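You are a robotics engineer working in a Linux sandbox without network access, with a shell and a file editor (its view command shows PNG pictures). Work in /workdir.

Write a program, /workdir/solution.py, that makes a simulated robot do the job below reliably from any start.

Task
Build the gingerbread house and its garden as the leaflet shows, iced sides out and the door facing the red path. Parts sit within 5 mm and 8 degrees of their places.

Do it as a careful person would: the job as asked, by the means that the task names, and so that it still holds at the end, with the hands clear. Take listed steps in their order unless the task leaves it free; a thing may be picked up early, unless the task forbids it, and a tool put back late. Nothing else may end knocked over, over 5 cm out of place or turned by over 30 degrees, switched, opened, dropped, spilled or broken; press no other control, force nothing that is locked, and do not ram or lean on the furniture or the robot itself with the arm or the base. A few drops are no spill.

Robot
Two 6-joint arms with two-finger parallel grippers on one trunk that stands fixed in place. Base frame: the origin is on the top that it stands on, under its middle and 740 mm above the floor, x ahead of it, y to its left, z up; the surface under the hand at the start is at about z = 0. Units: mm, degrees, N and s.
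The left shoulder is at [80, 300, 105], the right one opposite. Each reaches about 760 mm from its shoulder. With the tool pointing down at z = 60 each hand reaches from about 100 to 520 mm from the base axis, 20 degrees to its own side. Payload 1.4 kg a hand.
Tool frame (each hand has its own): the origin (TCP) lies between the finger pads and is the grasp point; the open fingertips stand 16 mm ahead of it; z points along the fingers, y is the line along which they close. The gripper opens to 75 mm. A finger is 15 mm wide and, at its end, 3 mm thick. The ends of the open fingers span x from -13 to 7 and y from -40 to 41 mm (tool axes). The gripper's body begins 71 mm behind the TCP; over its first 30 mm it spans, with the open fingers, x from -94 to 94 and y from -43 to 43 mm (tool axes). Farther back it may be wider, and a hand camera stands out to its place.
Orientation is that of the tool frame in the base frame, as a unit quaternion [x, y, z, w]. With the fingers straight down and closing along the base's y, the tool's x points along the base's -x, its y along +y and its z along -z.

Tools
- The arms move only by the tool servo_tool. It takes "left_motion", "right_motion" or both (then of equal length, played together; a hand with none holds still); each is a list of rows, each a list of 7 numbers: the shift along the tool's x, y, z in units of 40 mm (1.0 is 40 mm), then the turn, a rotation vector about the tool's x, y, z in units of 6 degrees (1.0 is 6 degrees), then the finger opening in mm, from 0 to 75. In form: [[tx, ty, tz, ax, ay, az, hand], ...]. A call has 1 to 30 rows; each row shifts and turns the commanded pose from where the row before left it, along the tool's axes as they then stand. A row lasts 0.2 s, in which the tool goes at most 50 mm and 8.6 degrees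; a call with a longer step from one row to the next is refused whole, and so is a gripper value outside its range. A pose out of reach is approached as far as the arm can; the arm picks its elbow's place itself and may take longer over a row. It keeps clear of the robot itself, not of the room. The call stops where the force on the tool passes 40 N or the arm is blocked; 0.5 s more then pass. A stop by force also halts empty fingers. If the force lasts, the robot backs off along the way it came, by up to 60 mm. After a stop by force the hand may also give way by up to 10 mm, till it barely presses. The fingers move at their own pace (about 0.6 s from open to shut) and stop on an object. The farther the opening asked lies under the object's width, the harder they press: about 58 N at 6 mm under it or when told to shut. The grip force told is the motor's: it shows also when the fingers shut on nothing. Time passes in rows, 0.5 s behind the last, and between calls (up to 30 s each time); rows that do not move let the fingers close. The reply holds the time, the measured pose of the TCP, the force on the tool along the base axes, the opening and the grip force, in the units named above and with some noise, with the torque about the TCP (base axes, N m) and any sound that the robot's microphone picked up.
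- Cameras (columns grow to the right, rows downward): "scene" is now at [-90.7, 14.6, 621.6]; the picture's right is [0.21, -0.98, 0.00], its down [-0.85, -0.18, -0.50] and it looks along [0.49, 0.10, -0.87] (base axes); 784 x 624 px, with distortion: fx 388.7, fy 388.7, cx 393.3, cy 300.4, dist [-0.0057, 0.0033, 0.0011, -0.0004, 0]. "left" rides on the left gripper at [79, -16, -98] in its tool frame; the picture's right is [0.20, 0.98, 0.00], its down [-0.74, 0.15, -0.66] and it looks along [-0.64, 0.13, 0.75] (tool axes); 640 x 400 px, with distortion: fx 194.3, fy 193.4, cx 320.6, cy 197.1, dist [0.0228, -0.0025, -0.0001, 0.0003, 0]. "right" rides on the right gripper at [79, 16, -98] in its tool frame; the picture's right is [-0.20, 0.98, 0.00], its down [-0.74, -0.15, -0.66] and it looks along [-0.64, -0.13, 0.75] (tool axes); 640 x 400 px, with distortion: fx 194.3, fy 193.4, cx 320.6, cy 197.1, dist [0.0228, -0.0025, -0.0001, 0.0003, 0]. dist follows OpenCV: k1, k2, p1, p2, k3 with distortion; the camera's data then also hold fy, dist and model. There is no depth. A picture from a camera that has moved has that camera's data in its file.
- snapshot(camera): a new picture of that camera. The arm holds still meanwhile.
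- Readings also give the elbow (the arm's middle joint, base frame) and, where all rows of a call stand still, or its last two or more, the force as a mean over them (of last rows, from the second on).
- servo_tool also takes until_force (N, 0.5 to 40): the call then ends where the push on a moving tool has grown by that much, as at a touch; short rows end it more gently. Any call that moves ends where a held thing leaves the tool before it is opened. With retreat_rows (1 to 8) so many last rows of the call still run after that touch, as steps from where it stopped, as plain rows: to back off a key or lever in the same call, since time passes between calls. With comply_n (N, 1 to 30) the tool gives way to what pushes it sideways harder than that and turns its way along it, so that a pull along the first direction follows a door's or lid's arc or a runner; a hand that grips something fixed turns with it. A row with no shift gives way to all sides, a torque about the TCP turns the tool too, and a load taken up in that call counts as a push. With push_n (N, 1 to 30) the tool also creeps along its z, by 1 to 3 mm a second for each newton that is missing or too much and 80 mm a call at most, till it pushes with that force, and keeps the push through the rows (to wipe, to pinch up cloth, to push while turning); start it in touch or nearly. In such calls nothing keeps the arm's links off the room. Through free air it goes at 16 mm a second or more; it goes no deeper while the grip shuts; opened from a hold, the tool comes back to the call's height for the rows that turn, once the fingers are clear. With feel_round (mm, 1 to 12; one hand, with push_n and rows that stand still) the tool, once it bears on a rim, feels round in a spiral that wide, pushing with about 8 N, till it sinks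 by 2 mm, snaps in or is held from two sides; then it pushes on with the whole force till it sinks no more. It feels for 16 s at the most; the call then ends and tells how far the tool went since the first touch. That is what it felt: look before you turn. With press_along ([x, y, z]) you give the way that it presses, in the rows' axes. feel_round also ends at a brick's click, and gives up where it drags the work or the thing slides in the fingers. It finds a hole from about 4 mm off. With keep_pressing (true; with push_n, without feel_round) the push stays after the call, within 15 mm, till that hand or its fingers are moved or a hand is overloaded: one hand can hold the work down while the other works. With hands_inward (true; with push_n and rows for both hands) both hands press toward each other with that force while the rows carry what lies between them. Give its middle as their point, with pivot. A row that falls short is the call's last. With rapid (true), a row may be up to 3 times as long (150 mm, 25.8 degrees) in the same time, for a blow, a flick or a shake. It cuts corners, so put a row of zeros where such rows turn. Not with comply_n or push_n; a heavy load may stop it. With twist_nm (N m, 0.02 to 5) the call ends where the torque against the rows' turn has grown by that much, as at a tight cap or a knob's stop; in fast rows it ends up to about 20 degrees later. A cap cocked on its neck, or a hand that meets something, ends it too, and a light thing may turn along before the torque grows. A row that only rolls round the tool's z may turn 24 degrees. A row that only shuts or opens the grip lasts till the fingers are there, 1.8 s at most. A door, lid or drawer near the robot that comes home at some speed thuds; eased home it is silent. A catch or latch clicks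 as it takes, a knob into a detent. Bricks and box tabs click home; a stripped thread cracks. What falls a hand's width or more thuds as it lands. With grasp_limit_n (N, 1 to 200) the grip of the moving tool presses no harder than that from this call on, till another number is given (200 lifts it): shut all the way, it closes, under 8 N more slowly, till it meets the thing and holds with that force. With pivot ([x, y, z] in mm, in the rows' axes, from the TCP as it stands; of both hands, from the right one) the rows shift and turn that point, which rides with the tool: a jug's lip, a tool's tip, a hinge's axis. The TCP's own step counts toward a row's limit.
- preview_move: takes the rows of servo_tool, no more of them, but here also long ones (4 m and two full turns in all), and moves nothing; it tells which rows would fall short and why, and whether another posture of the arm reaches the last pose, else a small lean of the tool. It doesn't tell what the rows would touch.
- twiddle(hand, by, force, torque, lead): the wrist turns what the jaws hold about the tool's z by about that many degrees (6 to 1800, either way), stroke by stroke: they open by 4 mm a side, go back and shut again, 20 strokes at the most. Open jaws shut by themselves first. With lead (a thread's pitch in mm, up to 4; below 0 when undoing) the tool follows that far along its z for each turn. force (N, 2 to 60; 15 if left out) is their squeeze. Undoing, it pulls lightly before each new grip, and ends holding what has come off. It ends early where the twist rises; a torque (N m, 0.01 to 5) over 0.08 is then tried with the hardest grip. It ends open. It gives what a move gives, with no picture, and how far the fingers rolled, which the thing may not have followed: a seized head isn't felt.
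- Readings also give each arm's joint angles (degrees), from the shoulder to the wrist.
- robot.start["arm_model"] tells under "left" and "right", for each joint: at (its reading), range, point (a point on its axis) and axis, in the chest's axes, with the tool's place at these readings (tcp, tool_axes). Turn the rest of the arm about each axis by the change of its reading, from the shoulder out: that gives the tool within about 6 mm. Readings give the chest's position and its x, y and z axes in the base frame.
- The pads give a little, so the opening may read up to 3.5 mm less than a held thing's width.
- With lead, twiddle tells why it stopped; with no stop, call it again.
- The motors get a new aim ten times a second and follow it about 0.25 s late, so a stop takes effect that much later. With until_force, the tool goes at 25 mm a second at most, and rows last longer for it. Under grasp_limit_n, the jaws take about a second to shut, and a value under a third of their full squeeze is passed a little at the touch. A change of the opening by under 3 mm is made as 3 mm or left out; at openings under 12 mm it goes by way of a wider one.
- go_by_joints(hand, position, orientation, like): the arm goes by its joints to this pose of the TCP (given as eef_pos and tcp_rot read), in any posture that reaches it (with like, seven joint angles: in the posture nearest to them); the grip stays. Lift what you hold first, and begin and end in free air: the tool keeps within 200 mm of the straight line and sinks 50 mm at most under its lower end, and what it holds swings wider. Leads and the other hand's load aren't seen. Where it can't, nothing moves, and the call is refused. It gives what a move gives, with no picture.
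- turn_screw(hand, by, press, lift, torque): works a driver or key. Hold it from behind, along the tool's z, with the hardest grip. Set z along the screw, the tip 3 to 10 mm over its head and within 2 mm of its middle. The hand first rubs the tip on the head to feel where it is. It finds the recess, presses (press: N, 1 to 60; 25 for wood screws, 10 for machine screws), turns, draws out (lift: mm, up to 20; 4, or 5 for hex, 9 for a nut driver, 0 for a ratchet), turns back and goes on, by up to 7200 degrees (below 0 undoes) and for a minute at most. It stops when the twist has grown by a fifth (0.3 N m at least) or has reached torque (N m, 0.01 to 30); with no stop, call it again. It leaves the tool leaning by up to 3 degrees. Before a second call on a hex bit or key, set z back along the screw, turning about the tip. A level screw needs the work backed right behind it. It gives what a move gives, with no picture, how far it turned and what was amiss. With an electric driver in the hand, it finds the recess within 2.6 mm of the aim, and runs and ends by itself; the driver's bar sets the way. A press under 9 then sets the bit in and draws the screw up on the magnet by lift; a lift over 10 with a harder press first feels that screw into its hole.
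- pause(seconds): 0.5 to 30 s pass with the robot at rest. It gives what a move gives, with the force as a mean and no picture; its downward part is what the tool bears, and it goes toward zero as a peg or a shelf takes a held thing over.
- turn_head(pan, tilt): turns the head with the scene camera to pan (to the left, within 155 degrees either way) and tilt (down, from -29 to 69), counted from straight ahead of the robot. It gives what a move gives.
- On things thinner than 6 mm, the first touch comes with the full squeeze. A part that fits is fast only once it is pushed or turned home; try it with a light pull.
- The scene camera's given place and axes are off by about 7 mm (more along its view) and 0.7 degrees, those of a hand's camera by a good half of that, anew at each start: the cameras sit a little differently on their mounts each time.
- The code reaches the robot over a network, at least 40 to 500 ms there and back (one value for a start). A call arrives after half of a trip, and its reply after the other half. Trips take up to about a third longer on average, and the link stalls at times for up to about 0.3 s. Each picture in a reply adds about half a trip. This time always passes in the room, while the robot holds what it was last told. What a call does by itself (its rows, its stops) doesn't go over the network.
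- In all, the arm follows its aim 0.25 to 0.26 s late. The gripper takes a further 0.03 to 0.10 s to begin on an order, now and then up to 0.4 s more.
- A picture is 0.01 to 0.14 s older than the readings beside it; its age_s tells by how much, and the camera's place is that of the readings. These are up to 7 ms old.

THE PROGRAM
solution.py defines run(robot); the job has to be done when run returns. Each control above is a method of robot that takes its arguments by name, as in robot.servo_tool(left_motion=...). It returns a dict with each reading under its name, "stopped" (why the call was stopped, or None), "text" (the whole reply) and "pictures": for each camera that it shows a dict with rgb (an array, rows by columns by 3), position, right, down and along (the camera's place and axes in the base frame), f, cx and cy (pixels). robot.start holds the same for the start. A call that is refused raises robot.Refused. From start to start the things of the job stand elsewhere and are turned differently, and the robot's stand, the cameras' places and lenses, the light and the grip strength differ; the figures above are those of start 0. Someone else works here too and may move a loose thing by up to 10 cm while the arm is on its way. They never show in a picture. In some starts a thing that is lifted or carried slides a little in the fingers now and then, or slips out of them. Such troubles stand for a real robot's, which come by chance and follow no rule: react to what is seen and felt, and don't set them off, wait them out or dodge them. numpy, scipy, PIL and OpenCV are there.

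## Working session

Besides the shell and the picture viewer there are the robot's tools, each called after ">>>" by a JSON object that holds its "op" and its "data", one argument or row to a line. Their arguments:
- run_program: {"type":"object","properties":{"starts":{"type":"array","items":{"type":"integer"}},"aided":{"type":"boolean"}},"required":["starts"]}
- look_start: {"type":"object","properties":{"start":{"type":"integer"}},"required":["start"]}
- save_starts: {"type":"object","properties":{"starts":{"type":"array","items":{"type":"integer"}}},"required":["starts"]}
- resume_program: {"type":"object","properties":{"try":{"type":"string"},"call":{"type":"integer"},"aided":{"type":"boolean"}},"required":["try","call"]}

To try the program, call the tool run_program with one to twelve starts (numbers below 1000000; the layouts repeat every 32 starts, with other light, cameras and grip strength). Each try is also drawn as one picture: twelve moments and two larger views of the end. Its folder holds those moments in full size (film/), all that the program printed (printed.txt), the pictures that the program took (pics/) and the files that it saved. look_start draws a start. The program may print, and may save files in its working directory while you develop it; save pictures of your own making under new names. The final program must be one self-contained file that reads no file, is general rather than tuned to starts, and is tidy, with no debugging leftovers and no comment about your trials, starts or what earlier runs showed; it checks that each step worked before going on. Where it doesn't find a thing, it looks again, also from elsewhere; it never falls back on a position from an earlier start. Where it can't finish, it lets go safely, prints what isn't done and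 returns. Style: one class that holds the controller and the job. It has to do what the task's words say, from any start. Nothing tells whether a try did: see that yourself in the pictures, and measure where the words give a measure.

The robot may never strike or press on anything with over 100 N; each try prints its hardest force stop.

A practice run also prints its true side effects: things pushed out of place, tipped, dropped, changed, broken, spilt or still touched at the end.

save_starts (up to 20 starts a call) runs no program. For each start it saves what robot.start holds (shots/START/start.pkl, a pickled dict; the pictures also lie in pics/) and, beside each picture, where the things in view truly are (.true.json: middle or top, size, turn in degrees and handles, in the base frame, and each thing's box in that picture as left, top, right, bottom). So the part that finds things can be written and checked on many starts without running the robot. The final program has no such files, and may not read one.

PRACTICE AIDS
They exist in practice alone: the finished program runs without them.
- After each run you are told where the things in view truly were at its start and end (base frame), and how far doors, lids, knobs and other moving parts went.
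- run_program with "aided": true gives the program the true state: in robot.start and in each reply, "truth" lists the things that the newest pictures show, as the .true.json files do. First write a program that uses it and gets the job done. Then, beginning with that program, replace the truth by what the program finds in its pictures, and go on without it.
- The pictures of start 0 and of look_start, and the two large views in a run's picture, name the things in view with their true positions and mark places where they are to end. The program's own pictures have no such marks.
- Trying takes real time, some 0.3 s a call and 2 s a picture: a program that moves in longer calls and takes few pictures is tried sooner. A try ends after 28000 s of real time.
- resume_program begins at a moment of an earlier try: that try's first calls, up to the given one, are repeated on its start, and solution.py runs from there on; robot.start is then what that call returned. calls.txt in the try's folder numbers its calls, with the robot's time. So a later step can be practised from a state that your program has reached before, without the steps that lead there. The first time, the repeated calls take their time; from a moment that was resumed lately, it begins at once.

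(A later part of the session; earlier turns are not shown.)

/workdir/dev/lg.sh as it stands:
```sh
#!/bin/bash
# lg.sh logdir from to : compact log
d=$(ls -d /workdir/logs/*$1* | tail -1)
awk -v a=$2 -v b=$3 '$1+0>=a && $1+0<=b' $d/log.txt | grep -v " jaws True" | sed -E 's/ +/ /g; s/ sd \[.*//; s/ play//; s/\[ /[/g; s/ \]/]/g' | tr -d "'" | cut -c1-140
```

```bash
cd /workdir/src; cat 3_vision.py
```

```text
# ---------------------------------------------------------------- pictures

CHANNEL_MIX = np.array([[0.33, 0.33, 0.33], [1.3, -1.3, 0], [0, 0.5, -0.5]], np.float32)
OUTLINE_BIAS = 0.35  # pixels by which a whole outline may look too wide or too narrow
HAND_LENS = dict(focal=np.full(2, 194.0), centre=np.array([320, 200]), distortion=np.zeros(5), size=np.array([640, 400]))


def make_view(picture, camera):
    image = cv2.GaussianBlur(np.asarray(picture["rgb"], np.float32), (0, 0), 0.6)
    focal = np.array([picture["f"], picture.get("fy", picture["f"])])
    return Record(camera=camera, image=image, log=np.log(cv2.GaussianBlur(image, (0, 0), 0.6) + 12), maps={},
                  focal=focal, centre=np.array([picture["cx"], picture["cy"]]), size=np.array(image.shape[1::-1]),
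                  distortion=np.asarray(picture.get("dist", np.zeros(5)), float))


def halved(view):
    """The view at half its resolution, for things that fill it."""
    if "half" not in view.maps:
        picture = dict(rgb=cv2.resize(view.image, None, fx=0.5, fy=0.5, interpolation=cv2.INTER_AREA), dist=view.distortion,
                       **dict(zip(("f", "fy", "cx", "cy"), np.r_[view.focal, view.centre - 0.5] / 2)))
        view.maps["half"] = make_view(picture, view.camera)
    return view.maps["half"]


def picture_pose(picture):
    pose = shift(*picture["position"])
    pose[:3, :3] = Rotation.from_matrix(np.transpose([picture[k] for k in ("right", "down", "along")])).as_matrix()
    return pose


def project(view, points):
    x, y = np.moveaxis(np.clip(points[..., :2] / np.maximum(points[..., 2:], 1e-3), -2.4, 2.4), -1, 0)
    k1, k2, p1, p2, k3 = view.distortion
    r = x * x + y * y
    gain = 1 + r * (k1 + r * (k2 + r * k3))
    bent = [x * gain + 2 * p1 * x * y + p2 * (r + 2 * x * x), y * gain + p1 * (r + 2 * y * y) + 2 * p2 * x * y]
    return np.stack(bent, -1) * view.focal + view.centre


def sight_lines(view, pixels):
    matrix = np.array([[view.focal[0], 0, view.centre[0]], [0, view.focal[1], view.centre[1]], [0, 0, 1]])
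    flat = cv2.undistortPoints(np.asarray(pixels, float).reshape(-1, 1, 2), matrix, view.distortion).reshape(-1, 2)
    return np.c_[flat, np.ones(len(flat))]


def in_picture(view, points, border=5):
    pixels = project(view, points)
    inside = (pixels > border) & (pixels < view.size - 1 - border)
    return inside.all(-1) & (points[..., 2] > 25)


def sample(image, pixels):
    return cv2.remap(image, pixels.astype(np.float32), None, cv2.INTER_LINEAR, borderMode=cv2.BORDER_REPLICATE)


def linearise(view, pose, edges):
    """Pixels of edge samples, their outward normals, their pixels per mm, and the pixels' slopes by the twist."""
    points = apply(pose, edges["point"])
    pixels = project(view, points)
    slopes = np.stack([project(view, points + 0.1 * axis) - pixels for axis in pose[:3, :3].T], -1) / 0.1
    along, out = (np.einsum("nij,nj->ni", slopes, edges[name]) for name in ("along", "out"))
    normals = unit(along[:, ::-1] * [1, -1])
    normals *= np.where(dot(normals, out) < 0, -1, 1)[:, None]
    return pixels, normals, length(along), np.concatenate([slopes, np.cross(edges["point"][:, None], slopes)], -1)


def facing_edges(view, pose, edges, most):
    """The edge samples that a camera could see, spread evenly over the picture; silhouettes become OUTLINE."""
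    sight = inverse(pose)[:3, 3] - edges["point"]
    scale = view.focal[0] / length(sight)
    sight = unit(sight)
    face, flank, kind = dot(edges["face"], sight), dot(edges["flank"], sight), edges["kind"]
    silhouette = (face > 0) != (flank > 0)
    shows = np.select([kind == MARK, kind == LINE, kind == FOLD],
                      [face > 0.02, face * scale > 0.3, silhouette | (np.minimum(face, flank) * scale > 0.45)], silhouette)
    shows &= in_picture(view, apply(pose, edges["point"]))
    edges, sight, silhouette = edges[shows], sight[shows], silhouette[shows]
    smooth = edges["kind"] == ROUND
    edges["along"][smooth] = unit(np.cross(edges["out"][smooth], sight[smooth]))
    edges["kind"][silhouette | (edges["kind"] == MARK)] = OUTLINE
    share = np.minimum(linearise(view, pose, edges)[2] * edges["step"] / 2.5, 1)
    share *= min(1, most / (share.sum() + 1))
    return edges[np.diff(np.floor(np.cumsum(share)), prepend=0) > 0]


def gradient(image):
    return np.stack([cv2.Sobel(image, -1, 1, 0), cv2.Sobel(image, -1, 0, 1)], -1) / 8


def response_map(view, key, blur):
    """Two channels per pixel: a colour's unit gradient, the doubled direction of any edge, or white lines."""
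    if (key, blur) not in view.maps:
        if blur:
            response = cv2.GaussianBlur(response_map(view, key, 0), (0, 0), blur)
        elif key == "line":
            ridge = cv2.morphologyEx(view.log[..., 2].copy(), cv2.MORPH_TOPHAT, np.ones((7, 7), np.uint8))
            ridge = 1.3 * ridge ** 2 / (ridge ** 2 + 0.1) - 0.15
            response = np.dstack([ridge, ridge])
        elif key == "any":
            gx, gy = np.moveaxis(gradient(view.log @ CHANNEL_MIX.T), -1, 0)
            xx, yy, xy = dot(gx, gx), dot(gy, gy), dot(gx, gy)
            response = np.dstack([xx - yy, 2 * xy]) / (xx + yy + 0.05 ** 2)[..., None]
        else:
            slope = gradient(view.log @ CONTRAST_WEIGHTS[key].astype(np.float32))
            response = slope / np.sqrt(dot(slope, slope) + 0.07 ** 2)[..., None]
        view.maps[key, blur] = response
    return view.maps[key, blur]


def edge_score(view, edges, normals, pixels, blur):
    """The mean response at the pixels (guesses x samples x 2) for each guess."""
    kind = edges["kind"]
    doubled = np.c_[normals[:, 0] ** 2 - normals[:, 1] ** 2, 2 * normals[:, 0] * normals[:, 1]]
    groups = [("any", kind != LINE, 0.45 * doubled), ("line", kind == LINE, np.full_like(normals, 0.5))]
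    groups += [(c, (kind == OUTLINE) & (edges["colour"] == c), -0.7 * normals) for c in np.unique(edges["colour"])]
    score = np.zeros(len(pixels))
    for key, chosen, weights in groups:
        if chosen.any():
            values = sample(response_map(view, key, blur), pixels[:, chosen])
            score += values.reshape(len(pixels), -1) @ weights[chosen].ravel().astype(np.float32)
    return score / len(edges)


def search_edges(view, pose, root, edges, random):
    """A coarse-to-fine random search for the best state; the twist is root @ state, the prior a unit Gaussian."""
    best, elite = np.zeros(6), np.zeros((1, 6))
    blur, first = None, True
    while blur != 0.7:
        pixels, normals, _, slopes = linearise(view, pose @ from_twist(root @ best), edges)
        slopes = slopes @ root
        _, gains, axes = np.linalg.svd(np.einsum("ni,nij->nj", normals, slopes), full_matrices=False)
        gains /= np.sqrt(len(edges))
        if blur is None:
            blur = next((b for b in (5.6, 2.8, 1.4) if gains[0] > 2.2 * b), 0.7)
        else:
            blur /= 2
        for reach in (2.0, 1.0):
            width = np.minimum(0.5, reach * blur / (gains + 1e-6)) / 2 if not first else np.full(6, 1.2)
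            guesses = elite[random.integers(len(elite), size=1500 if first else 500)]
            guesses = np.vstack([elite, guesses + random.normal(size=guesses.shape) * width @ axes])
            moved = (guesses - best) @ slopes.reshape(-1, 6).T + pixels.ravel()
            scores = edge_score(view, edges, normals, moved.reshape(len(guesses), -1, 2), blur)
            elite = guesses[np.argsort(0.004 * dot(guesses, guesses) / (0.3 + blur) - scores)[:12]]
            first = False
        best = elite[0]
    return best


def measure_edges(view, edges, pixels, normals, reach):
    """Offset along its normal and strength (0 to 1) of the likeliest edge near each sample."""
    steps = np.arange(-7, 7.1, 0.5)
    lines = pixels[:, None] + steps[:, None] * normals[:, None]
    profile = np.mean([sample(view.image, lines + k * (normals[:, ::-1] * [1, -1])[:, None]) for k in (-1, 0, 1)], 0)
    profile = profile / (profile[:, 9:-9].mean(1, keepdims=True) + 12)
    beside = {k: profile[:, 6 + k:len(steps) - 6 + k] for k in range(-6, 7)}
    slope = beside[1] - beside[-1]
    signed = -dot(slope, CONTRAST_WEIGHTS[edges["colour"]][:, None])
    unsigned = length(slope @ CHANNEL_MIX.T)
    outline = np.maximum(signed, 0) + 0.6 * unsigned * np.clip(1.6 + signed / (0.5 * unsigned + 0.02), 0.1, 1)
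    ridge = sum(beside[0] + beside[1] / 2 + beside[-1] / 2 - beside[k] - beside[-k] for k in (3, 6))[..., 1:].mean(-1) / 7
    kind = edges["kind"][:, None]
    response = np.select([kind == OUTLINE, kind == LINE], [outline, np.maximum(ridge, 0)], 0.6 * unsigned)
    before, here, after = response[:, :-2], response[:, 1:-1], response[:, 2:]
    offsets = steps[7:-7] + 0.25 * np.clip((after - before) / np.maximum(2 * here - before - after, 1e-6), -1, 1)
    strength = here ** 2 / (here ** 2 + 0.05 ** 2) * ((here >= before) & (here > after))
    choice = np.arange(len(edges)), np.argmax(strength * here ** 0.3 * np.exp(-0.5 * (offsets / reach) ** 2), 1)
    return offsets[choice], strength[choice]


def fit_edges(view, pose, root, visible, strains, random):
    """Fits a shape, seen at about this pose, to the picture; visible(pose) gives the edge samples in sight. The
    shape may be off by about each of the strains (3 x 3)."""
    edges = visible(pose)
    if len(edges) < 12:
        return None
    state = np.r_[search_edges(view, pose, root, edges[::len(edges) // 160 + 1], random), np.zeros(len(strains) + 1)]
    for step, reach in enumerate((2.0, 1.5, 1.2, 1.0, 1.0)):
        now = pose @ from_twist(root @ state[:6])
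        if step in (0, 2):
            edges = visible(now)
            if len(edges) < 12:
                return None
        pixels, normals, _, slopes = linearise(view, now, edges)
        slopes = np.einsum("ni,nij->nj", normals, slopes)
        faults = np.c_[OUTLINE_BIAS * (edges["kind"] == OUTLINE), dot(edges["point"] @ strains, slopes[:, :3]).T]
        offsets, strength = measure_edges(view, edges, pixels + normals * (faults @ state[6:, None]), normals, reach)
        share = np.where(edges["kind"] == FOLD, 0.5, 1.0)
        white, change = np.c_[slopes @ root, faults], 0 * state
        for _ in range(3):
            weights = share * strength / (1 + ((offsets - white @ change) / (0.6 * reach)) ** 2) ** 2
            weights *= min(1, 50 / len(edges)) / 0.4 ** 2
            change = np.linalg.solve(white.T * weights @ white + np.eye(len(state)), white.T @ (weights * offsets) - state)
        state = state + change
    hits = strength * np.exp(-0.5 * ((offsets - white @ change) / 0.7) ** 2)
    shared = slopes.T * weights @ faults
    information = slopes.T * weights @ slopes
    information -= shared @ np.linalg.solve(faults.T * weights @ faults + np.eye(len(strains) + 1), shared.T)
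    return Record(twist=root @ state[:6], information=information, edges=edges, hits=hits, faults=state[6:],
                  quality=share @ hits / share.sum(), evidence=share @ (hits - 0.4) - 0.25 * state @ state)


# Log ratios of red to green and of green to blue, in white light.
TINTS = {"yellow": (0.23, 1.15), "orange": (0.56, 0.84), "red": (1.08, 0.04), "pink": (0.43, -0.13),
         "green": (-0.6, 0.56), "purple": (0.56, -0.66), "ginger": (0.48, 0.38), "table": (0.3, 0.54),
         "knot": (0.36, 0.7), "tray": (0.24, 0.34), "white": (0, 0), "cream": (0.14, 0.14)}


def tinted(view, tint):
    """A mask of the pixels that have that tint."""
    if "tints" not in view.maps:
        ratios = -np.diff(np.log(view.image / view.camera.white + 0.05), axis=-1)
        view.maps["tints"] = cdist(ratios.reshape(-1, 2) * [1.6, 1], np.array(list(TINTS.values())) * [1.6, 1]).argmin(1)
    mask = (view.maps["tints"] == list(TINTS).index(tint)).reshape(view.image.shape[:2]).astype(np.uint8)
    return cv2.morphologyEx(cv2.morphologyEx(mask, cv2.MORPH_OPEN, np.ones((2, 2))), cv2.MORPH_CLOSE, np.ones((5, 5)))


def blobs(view, tint):
    """Middles and areas, in pixels, of the patches of that tint."""
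    _, _, stats, middles = cv2.connectedComponentsWithStats(tinted(view, tint))
    return middles[1:], stats[1:, cv2.CC_STAT_AREA]


def behind_balls(eye, points, balls):
    rays = points - eye
    centres = balls[:, :3] - eye
    nearest = np.clip(unit(rays) @ centres.T, 0, length(rays)[:, None] - 1)
    gaps = dot(centres, centres) - 2 * nearest * (unit(rays) @ centres.T) + nearest ** 2
    return (gaps < (balls[:, 3] + 0.6) ** 2).any(1)
```

```bash
cd /workdir/dev; python roofpress.py 9508 9523 2>&1 | sed -E 's/ b t[0-9].*//; s/ f t[0-9].*//' | cut -c1-110
```

```text
9508
697 lL h[15.5 15.4] true [-2.6 -4.6 13. ] t45 y0 est [-3.2 -5.4 15.2] jaw -1.0
773 lL h[15.5 15.8] true [-1.6 -6. 15.8] t45 y0 est [-4. -5.7 15.6] jaw -1.0
871 lL h[17.3 17.2] true [2.4 -6. 15.8] t45 y-1 est [0.6 -5.9 17. ] jaw -1.0
913 lL h[15.4 15.5] true [0.4 -6. 13. ] t45 y-1 est [-0.7 -6. 15.2] jaw -1.0
962 lL h[15.6 15.4] true [2.4 -6. 14.4] t45 y0 est [0.7 -6.3 15.3] jaw -1.0
997 lL h[15.6 15.8] true [3.4 -6.7 15.1] t44 y0 est [1.5 -6.3 15.8] jaw -1.0
1014 lL h[15.3 15.3] true [0.4 -6.7 15.1] t45 y0 est [-2.2 -6.8 15.4] jaw -1.0
1081 lL h[17.4 17.2] true [2.4 -6. 17.2] t45 y0 est [0.7 -5.8 17.1] jaw -1.0
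1159 lL h[17.4 17.4] true [-0.6 -5.3 16.5] t45 y0 est [-1.3 -6. 17.4] jaw -1.0
1240 rR h[16. 16.3] true [2.4 7.4 15.8] t45 y0 est [1.4 6.7 16. ] jaw -1.0
1283 rR h[15.5 15.7] true [-0.6 8.1 15.1] t45 y1 est [-1.4 7.8 15.6] jaw -1.0
1376 rR h[16.6 16.6] true [-3.6 6. 17.2] t46 y1 est [-1.8 6. 16.7] jaw -1.0
1449 rR h[15.3 15.1] true [-1.6 4.6 14.4] t45 y1 est [0.3 5. 15.1] jaw 0.3
1466 rR h[16.1 15.8] true [-1.6 5.3 15.1] t45 y1 est [0.2 6.1 16.1] jaw 0.3
9523
962 lL h[15.7 15.6] true [-0.8 -5.2 15.1] t45 y0 est [-0.4 -5.7 15.8] jaw 1.0
979 lL h[15.7 15.6] true [-0.9 -6.7 15.1] t45 y0 est [-1.3 -6.5 15.8] jaw 1.0
1043 lL h[15.6 15.6] true [0.1 -6. 14.4] t45 y0 est [0.5 -5.3 15.6] jaw 1.0
1073 lL h[16.2 16.2] true [2.2 -5.3 15. ] t45 y0 est [2.4 -5.1 16.2] jaw 1.0
1121 lL h[16.1 16.2] true [-2.8 -5.2 15.2] t45 y0 est [-2.4 -5.3 16.2] jaw 1.0
1226 lL h[15.1 14.9] true [-0.8 -5.2 15.1] t44 y0 est [-1.4 -5.4 15. ] jaw 1.0
1245 lL h[15.7 16. ] true [0.1 -6. 14.4] t45 y0 est [-0.4 -6.3 15.6] jaw 1.0
1278 lL h[16.6 17. ] true [1.1 -6.7 15.1] t45 y0 est [0.8 -6.3 16.9] jaw 1.0
1313 lL h[15.9 16. ] true [-3.8 -5.2 15.2] t45 y0 est [-4.3 -5.3 15.8] jaw 1.0
1407 lL h[16.6 16.6] true [-2.8 -5.2 15.2] t45 y0 est [-1.3 -5.5 16.6] jaw -1.0
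1424 lL h[17. 17.1] true [-2.9 -7.3 14.5] t45 y-1 est [-1.3 -6.4 16.9] jaw -1.0
1441 lL h[15.4 15.4] true [-0.9 -3.8 12.3] t45 y0 est [0.7 -3.7 15.2] jaw -1.0
1458 lL h[16.6 16.4] true [-5.9 -7.2 13.1] t46 y-1 est [-3.4 -6.7 16.3] jaw -1.0
1519 lL h[14.9 14.4] true [-0.9 -6.6 12.3] t45 y0 est [0.9 -6.7 14.5] jaw -1.0
1554 lL h[16.3 16.1] true [0.1 -7.4 14.4] t45 y0 est [1.3 -7. 16.1] jaw -1.0
1571 lL h[17.4 17.9] true [-3.9 -6.6 15.2] t45 y0 est [-1.9 -6.9 17.3] jaw -1.0
1724 lL h[16.7 17. ] true [0.2 -6.7 16.5] t46 y-1 est [-0.4 -6.4 16.9] jaw -1.0
1741 lL h[15.7 15.7] true [4.2 -4.7 15.7] t45 y0 est [3.5 -5.2 15.7] jaw -1.0
1760 lL h[16.1 16.1] true [-2.9 -6.6 15.2] t45 y-1 est [-3.1 -6.8 16.1] jaw -1.0
1777 lL h[15. 14.3] true [2.2 -4.6 14.3] t45 y0 est [2.4 -4.6 14.4] jaw -1.0
```

```bash
cd /workdir/dev; ./lg.sh 9508 640 700 | cut -c1-150
```

```text
 640 see left roof True [n296 q0.84 e128 b-0,0,1, n299 q0.85 e132 b-0,0,0] d [0.5 0.2 0.3 0.1 -0.4 0.2]
 642 settle travel left 24 at [371.5 230.7 139.4] lag [-0.6 1.2 -0.9] F [-0.6 0.3 -0.7] w 19.8 
 643 see left board True [n69 q0.81 e28 b0,0, n68 q0.81 e28 b1,0] d [1.6 -0.1 1.2 -0.2 -0.1 0.2]
 643 see left roof True [n296 q0.80 e117 b-1,-0,1, n295 q0.80 e116 b-1,0,1] d [0.1 0. 0. -0.2 0.2 -0.]
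 644 settle glide left 11 at [371.6 215.1 132.9] lag [0.1 0.3 -1.3] F [-1. 2.1 -2.1] w 19.8 
 646 travel reaches right 23 at [364. 136. 161.] lag [-1.3 -3.8 6.1] F [-1.3 -1.2 0.2] w 33.2 
 647 see left board True [n51 q0.77 e18 b-0,0, n49 q0.77 e18 b-0,0] d [-0.2 -1.3 0.5 -0.1 0. -0.2]
 647 see left roof True [n294 q0.82 e121 b-1,-0,1, n293 q0.83 e123 b-1,-0,1] d [0.1 0. -0. -0. 0. -0.]
 648 see right board True [n222 q0.76 e80 b-0,-0, n222 q0.77 e81 b-0,-0] d [-2.6 0.7 -0.8 -0.1 0.1 0.2]
 648 see right roof True [n196 q0.66 e44 b1,-1,-1, n197 q0.84 e81 b-0,-0,-1] d [-3.6 -1.2 3.9 0.1 1. 0.]
 649 settle glide left 9 at [369. 214.7 129.1] lag [-1.5 0.5 -0.1] F [-0.2 -0.8 -2.1] w 19.8 
 650 see left board True [n64 q0.80 e25 b0,0, n63 q0.82 e26 b0,-0] d [0.3 0.5 -0.2 0. 0. 0.1]
 650 see left roof True [n305 q0.75 e103 b-1,-1,-0, n292 q0.81 e118 b-1,-0,1] d [1.7 0.2 -0.8 -0.3 0. -0.1]
 651 see right board True [n219 q0.76 e78 b-0,-0, n219 q0.76 e78 b-0,-0] d [-0.2 -0. -0.3 -0. -0. 0.1]
 651 see right roof True [n200 q0.82 e78 b0,0,-1, n201 q0.81 e79 b0,-0,-0] d [-0.2 -0.2 -0.1 0.1 -0. 0.]
 652 settle glide left 9 at [370.3 214. 130.6] lag [-0.5 0.4 -0.] F [-1.7 -1.1 -1.1] w 19.8 
 653 see left board True [n56 q0.76 e20 b0,0, n55 q0.76 e20 b-0,0] d [-0.2 -0.1 0. 0. 0. -0.1]
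 653 see left roof True [n305 q0.75 e105 b-1,-1,-0, n294 q0.81 e118 b-1,-0,1] d [0.2 0.1 -0.2 -0. -0. -0.]
 654 see right board True [n217 q0.75 e77 b-0,-0, n216 q0.76 e78 b-0,-0] d [-0.1 0. -0.2 -0. -0. 0.]
 654 see right roof True [n199 q0.82 e79 b1,0,-1, n201 q0.83 e81 b0,0,-0] d [-0.2 -0.2 -0. 0. -0. 0.]
 654 height [16. 16.2] of 11 [-6.4 0.3 16.1 -0.1 -0.3 0.1]
 655 press_home insert left 5 at [371.7 213.1 122.6] lag [-0.1 -0.9 6.6] F [-2.1 0. 1.3] w 19.8 
 656 settle glide left 11 at [371.3 210.9 122.7] lag [0.1 1.1 4.3] F [-0.2 1.1 0.4] w 19.8 
 657 see left board True [n53 q0.79 e20 b-0,-0, n52 q0.79 e20 b-0,0] d [0.2 -0.9 0.3 -0.1 -0.1 -0.1]
 657 see left roof True [n297 q0.74 e99 b-1,-1,-1, n289 q0.84 e124 b-1,-0,1] d [2.2 1.2 -2.4 2.8 -3.4 1.2]
 658 see right board True [n210 q0.78 e79 b-0,-0, n209 q0.78 e80 b-0,-0] d [-0.1 0. -0.1 -0. -0. 0.]
 658 see right roof True [n331 q0.66 e77 b0,0,-0, n331 q0.67 e82 b-0,-0,-0] d [-1.6 -0.8 3.3 -0.1 0.3 0.1]
 658 height [11.7 6.9] of 11 [-1.9 -0.3 9.3 2.4 -2.7 1.9]
 659 settle glide left 11 at [371.9 218.3 125.2] lag [0.8 0.8 -0.7] F [-0.3 -0.3 -1.3] w 19.8 
 660 see left board True [n52 q0.80 e21 b0,0, n52 q0.81 e21 b0,0] d [0.5 0.1 0.4 -0.1 0. 0.2]
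 660 see left roof True [n307 q0.81 e123 b-1,-1,0, n301 q0.85 e132 b-1,-0,1] d [0.8 0.1 -1. -0.3 -0.6 0.2]
 661 see right board True [n219 q0.77 e81 b-0,-0, n219 q0.77 e81 b-0,-0] d [-0.4 0.1 -0.1 -0. -0. -0.]
 661 see right roof True [n191 q0.82 e76 b1,0,-1, n193 q0.84 e80 b0,0,-0] d [-0.6 -0.4 0.3 -0.1 0.2 0.]
 662 settle glide left 9 at [370.4 212.9 131.1] lag [-0.3 -0.8 0.2] F [-0.7 -1.1 -1.8] w 19.8 
 663 see left board True [n55 q0.76 e19 b0,-0, n56 q0.76 e20 b0,0] d [-0.1 -0.4 0.1 -0. 0. -0.1]
 663 see left roof True [n305 q0.80 e120 b-1,-1,0, n303 q0.84 e130 b-1,-0,1] d [0.2 0.1 -0.2 0. -0.1 -0.]
 664 see right board True [n212 q0.75 e75 b-0,-0, n213 q0.76 e77 b-0,-0] d [-0.1 0. -0.1 -0. -0. 0.]
 664 see right roof True [n201 q0.81 e77 b1,-0,-0, n201 q0.83 e81 b0,0,-0] d [-0.2 -0.2 0.3 -0. 0.1 0.]
 665 settle glide left 9 at [370.5 213.1 130.8] lag [-0. -0.5 -0.2] F [0.9 1. -0.6] w 19.8 
 666 see left board True [n56 q0.75 e19 b0,0, n56 q0.75 e19 b-1,0] d [0. -0.1 0.3 -0. 0. -0.]
 666 see left roof True [n304 q0.80 e120 b-1,-1,-0, n303 q0.83 e129 b-1,-0,1] d [0.1 0. -0.2 0. -0.1 -0.]
 667 see right board True [n212 q0.75 e74 b-0,-0, n212 q0.75 e74 b-0,-0] d [-0.1 -0. -0.1 -0. 0. 0.]
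 667 see right roof True [n202 q0.82 e81 b1,-0,-1, n204 q0.82 e81 b0,-0,-0] d [-0.2 -0.2 0. -0. 0. 0.]
 668 settle glide left 9 at [370.3 213.1 131.8] lag [-0.3 -0.4 0.8] F [-4.9 -2.1 -2.5] w 19.8 
 669 see left board True [n57 q0.83 e24 b0,0, n58 q0.83 e25 b0,-0] d [0.5 0.6 -0.1 0. -0. 0.1]
 669 see left roof True [n304 q0.79 e117 b-1,-1,-0, n303 q0.83 e128 b-1,-0,1] d [0.1 0. -0.1 0. -0. -0.]
 670 see right board True [n212 q0.75 e73 b-0,-0, n212 q0.75 e73 b-0,-0] d [-0.1 -0. -0.1 -0. -0. 0.]
 670 see right roof True [n204 q0.82 e81 b1,0,-0, n206 q0.82 e81 b1,-0,-0] d [-0.2 -0.2 -0.1 0. 0. -0.]
 670 height [15.8 16.2] of 11 [-8.3 0.1 16. -0.2 -0.1 -0.2]
 671 press_home insert left 5 at [371.4 212.3 123.2] lag [0. -0.6 6.1] F [-0.3 -0.1 1.4] w 19.8 
 672 settle glide left 10 at [370.8 210.8 125.1] lag [-0.3 1. 6.5] F [0. 1.5 0.9] w 19.8 
 673 see left board True [n49 q0.74 e16 b0,0, n50 q0.75 e17 b0,0] d [0.1 -0.6 0.2 -0. -0.1 -0.2]
 673 see left roof True [n297 q0.84 e126 b-1,-1,0, n292 q0.85 e129 b-1,-0,1] d [0.7 0.4 -0.6 1. -1.9 0.3]
 674 see right board True [n209 q0.74 e70 b-0,-0, n209 q0.74 e71 b-0,-0] d [-0.1 -0. -0.1 -0. -0. 0.]
 674 see right roof True [n198 q0.83 e79 b1,-0,-0, n201 q0.82 e80 b0,0,-0] d [-0.4 -0.3 0.8 -0.1 0.1 0.]
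 674 height [10.7 10.2] of 11 [-3.9 -0.5 10.4 0.3 -1. 1.]
 675 settle glide left 11 at [372.1 217.2 126.5] lag [0.8 -0.6 -0.2] F [1.8 0.9 -0.2] w 19.8 
 676 see left board True [n43 q0.83 e18 b0,0, n44 q0.83 e19 b0,0] d [0. -0.4 0.4 -0.1 0.1 0.1]
 676 see left roof True [n302 q0.84 e130 b-1,-1,0, n299 q0.86 e134 b-1,-0,1] d [0.5 0.1 -0.9 -0.1 -0.9 0.1]
 677 see right board True [n218 q0.74 e74 b-0,-0, n218 q0.74 e73 b-0,-0] d [-0.1 0. -0.1 -0. 0. -0.]
 677 see right roof True [n194 q0.83 e79 b1,0,-0, n195 q0.84 e82 b0,0,-0] d [-0.4 -0.2 0.6 -0.1 0.3 -0.]
 678 settle glide left 9 at [371.2 214.5 131.] lag [-0.8 0.8 -0.3] F [0.2 -0.5 -0.6] w 19.8 
 679 see left board True [n46 q0.84 e19 b0,0, n45 q0.85 e20 b0,0] d [0.5 0.5 0.1 0. 0. 0.2]
 679 see left roof True [n303 q0.81 e122 b-1,-1,0, n300 q0.84 e129 b-1,-0,1] d [0.1 0.1 -0.2 0. -0.1 -0.]
 680 see right board True [n215 q0.74 e73 b-0,-0, n215 q0.74 e73 b-0,-0] d [-0.1 -0. -0.1 -0. 0. -0.]
 680 see right roof True [n200 q0.81 e78 b1,-0,-0, n203 q0.82 e81 b0,0,-0] d [-0.4 -0.3 0.1 -0. 0. 0.]
 680 height [16. 16.] of 11 [-6.7 -0.5 16. -0. -0. -0.]
 681 press_home insert left 5 at [371.4 213.5 122.6] lag [-1.1 -0. 6.] F [-0.5 0.4 3.7] w 19.8 
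 682 settle glide left 11 at [371.7 210.9 124.2] lag [-0.6 1. 5.5] F [-1. 1.7 0.7] w 19.8 
 683 see left board True [n46 q0.79 e17 b0,-0, n47 q0.79 e18 b0,0] d [0.2 -0.8 0.1 -0. -0.1 -0.1]
 683 see left roof True [n296 q0.84 e129 b-1,-1,0, n296 q0.86 e134 b-1,-0,1] d [0.6 0.3 -0.6 1. -1.6 -0.]
 684 see right board True [n210 q0.76 e75 b0,-0, n210 q0.76 e75 b0,-0] d [-0.2 -0. -0.1 -0. 0. 0.]
 684 see right roof True [n335 q0.65 e77 b0,1,-0, n340 q0.66 e82 b-0,0,-0] d [-0.7 -0.3 1.4 -0.1 -0.3 0.]
 684 height [10.5 10.2] of 11 [-3.8 -1.5 10.4 0.1 -1.1 0.8]
 685 settle glide left 11 at [371.9 217.4 127.] lag [0.7 -0.3 0.8] F [1. 0.8 -1.3] w 19.8 
 686 see left board True [n42 q0.78 e15 b1,0, n42 q0.79 e16 b0,0] d [0.2 0.4 0.4 -0.1 0.1 0.3]
 686 see left roof True [n306 q0.83 e130 b-1,-1,0, n303 q0.86 e136 b-1,-0,1] d [0.6 0.1 -1. -0.2 -0.7 0.]
 687 see right board True [n217 q0.74 e74 b0,-0, n217 q0.74 e74 b0,-0] d [-0.1 -0.3 -0.2 -0. 0. -0.1]
 687 see right roof True [n196 q0.83 e80 b1,-0,-0, n196 q0.83 e79 b0,0,-0] d [-0.4 -0.3 0.1 -0.2 0.2 -0.]
 688 settle glide left 9 at [369.5 214.7 129.6] lag [-0.1 0.7 -1.6] F [-0.3 0. -1.7] w 19.8 
 689 see left board True [n42 q0.74 e14 b1,0, n42 q0.74 e14 b1,0] d [-0.1 -0.2 0.1 -0. 0. -0.1]
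 689 see left roof True [n306 q0.83 e129 b-1,-1,0, n304 q0.84 e132 b-1,-0,1] d [0.1 0.1 -0.2 0. -0.1 -0.]
 690 see right board True [n216 q0.75 e76 b-0,-0, n216 q0.75 e76 b-0,-0] d [-0.1 -0. -0.1 -0. 0. 0.]
 690 see right roof True [n200 q0.81 e77 b1,-0,-0, n202 q0.82 e80 b0,0,-0] d [-0.2 -0.2 0.1 -0. 0.1 0.]
 691 settle glide left 9 at [369.5 213.4 132.6] lag [0.1 -0.5 1.3] F [1.2 0.4 -0.5] w 19.8 
 692 see left board True [n43 q0.84 e19 b1,0, n43 q0.85 e19 b0,0] d [0.1 -0.2 0.3 -0. -0. -0.1]
 692 see left roof True [n306 q0.79 e118 b-1,-1,0, n303 q0.83 e128 b-1,-0,1] d [0.1 0. -0.1 0. -0.1 -0.]
 693 see right board True [n211 q0.75 e75 b0,-0, n211 q0.75 e75 b0,-0] d [-0.1 0. -0.1 -0. 0. 0.]
 693 see right roof True [n204 q0.80 e77 b1,-0,-0, n204 q0.81 e79 b0,0,-0] d [-0.1 -0.1 0.1 -0. 0. -0.]
 694 settle glide left 9 at [369.8 215.6 132.] lag [0.4 1.7 0.7] F [0.9 0.7 -0.3] w 19.8 
 695 see left board True [n42 q0.77 e15 b0,0, n43 q0.78 e16 b-1,0] d [-0.2 -0.4 0.2 -0. 0. -0.1]
 695 see left roof True [n306 q0.81 e125 b-1,-1,0, n303 q0.84 e132 b-1,-0,1] d [0.1 0. -0.1 -0. -0. -0.]
 696 see right board True [n218 q0.75 e76 b-0,-0, n219 q0.75 e77 b-0,-0] d [-0. -0.1 -0.1 -0. -0. 0.]
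 696 see right roof True [n199 q0.83 e81 b1,0,-0, n200 q0.83 e81 b0,0,-0] d [-0.1 -0.1 0.3 -0. 0. 0.]
 697 settle glide left 9 at [368.2 214.1 130.3] lag [-1.3 0.2 -1.] F [-2.4 -1.9 -1.5] w 19.8 
 697 height [15.5 15.4] of 11 [-5.4 3.1 15.4 0. -0. 0.2]
 698 press_home insert left 5 at [371.5 213.6 125.7] lag [1.5 -0.4 8.4] F [-3.6 -1.8 0.] w 19.8 
 699 settle glide left 11 at [370.4 210. 122.5] lag [0.5 0.1 3.6] F [-3.9 0.9 0.7] w 19.8 
 700 see left board True [n48 q0.71 e14 b-0,0, n48 q0.71 e15 b-0,0] d [-0.2 -0.5 0.4 -0.1 0.1 -0.]
 700 see left roof True [n297 q0.81 e118 b-1,-0,0, n289 q0.85 e129 b-1,-0,1] d [0.2 -0.3 -0.5 -1.6 -0.4 -0.1]
```

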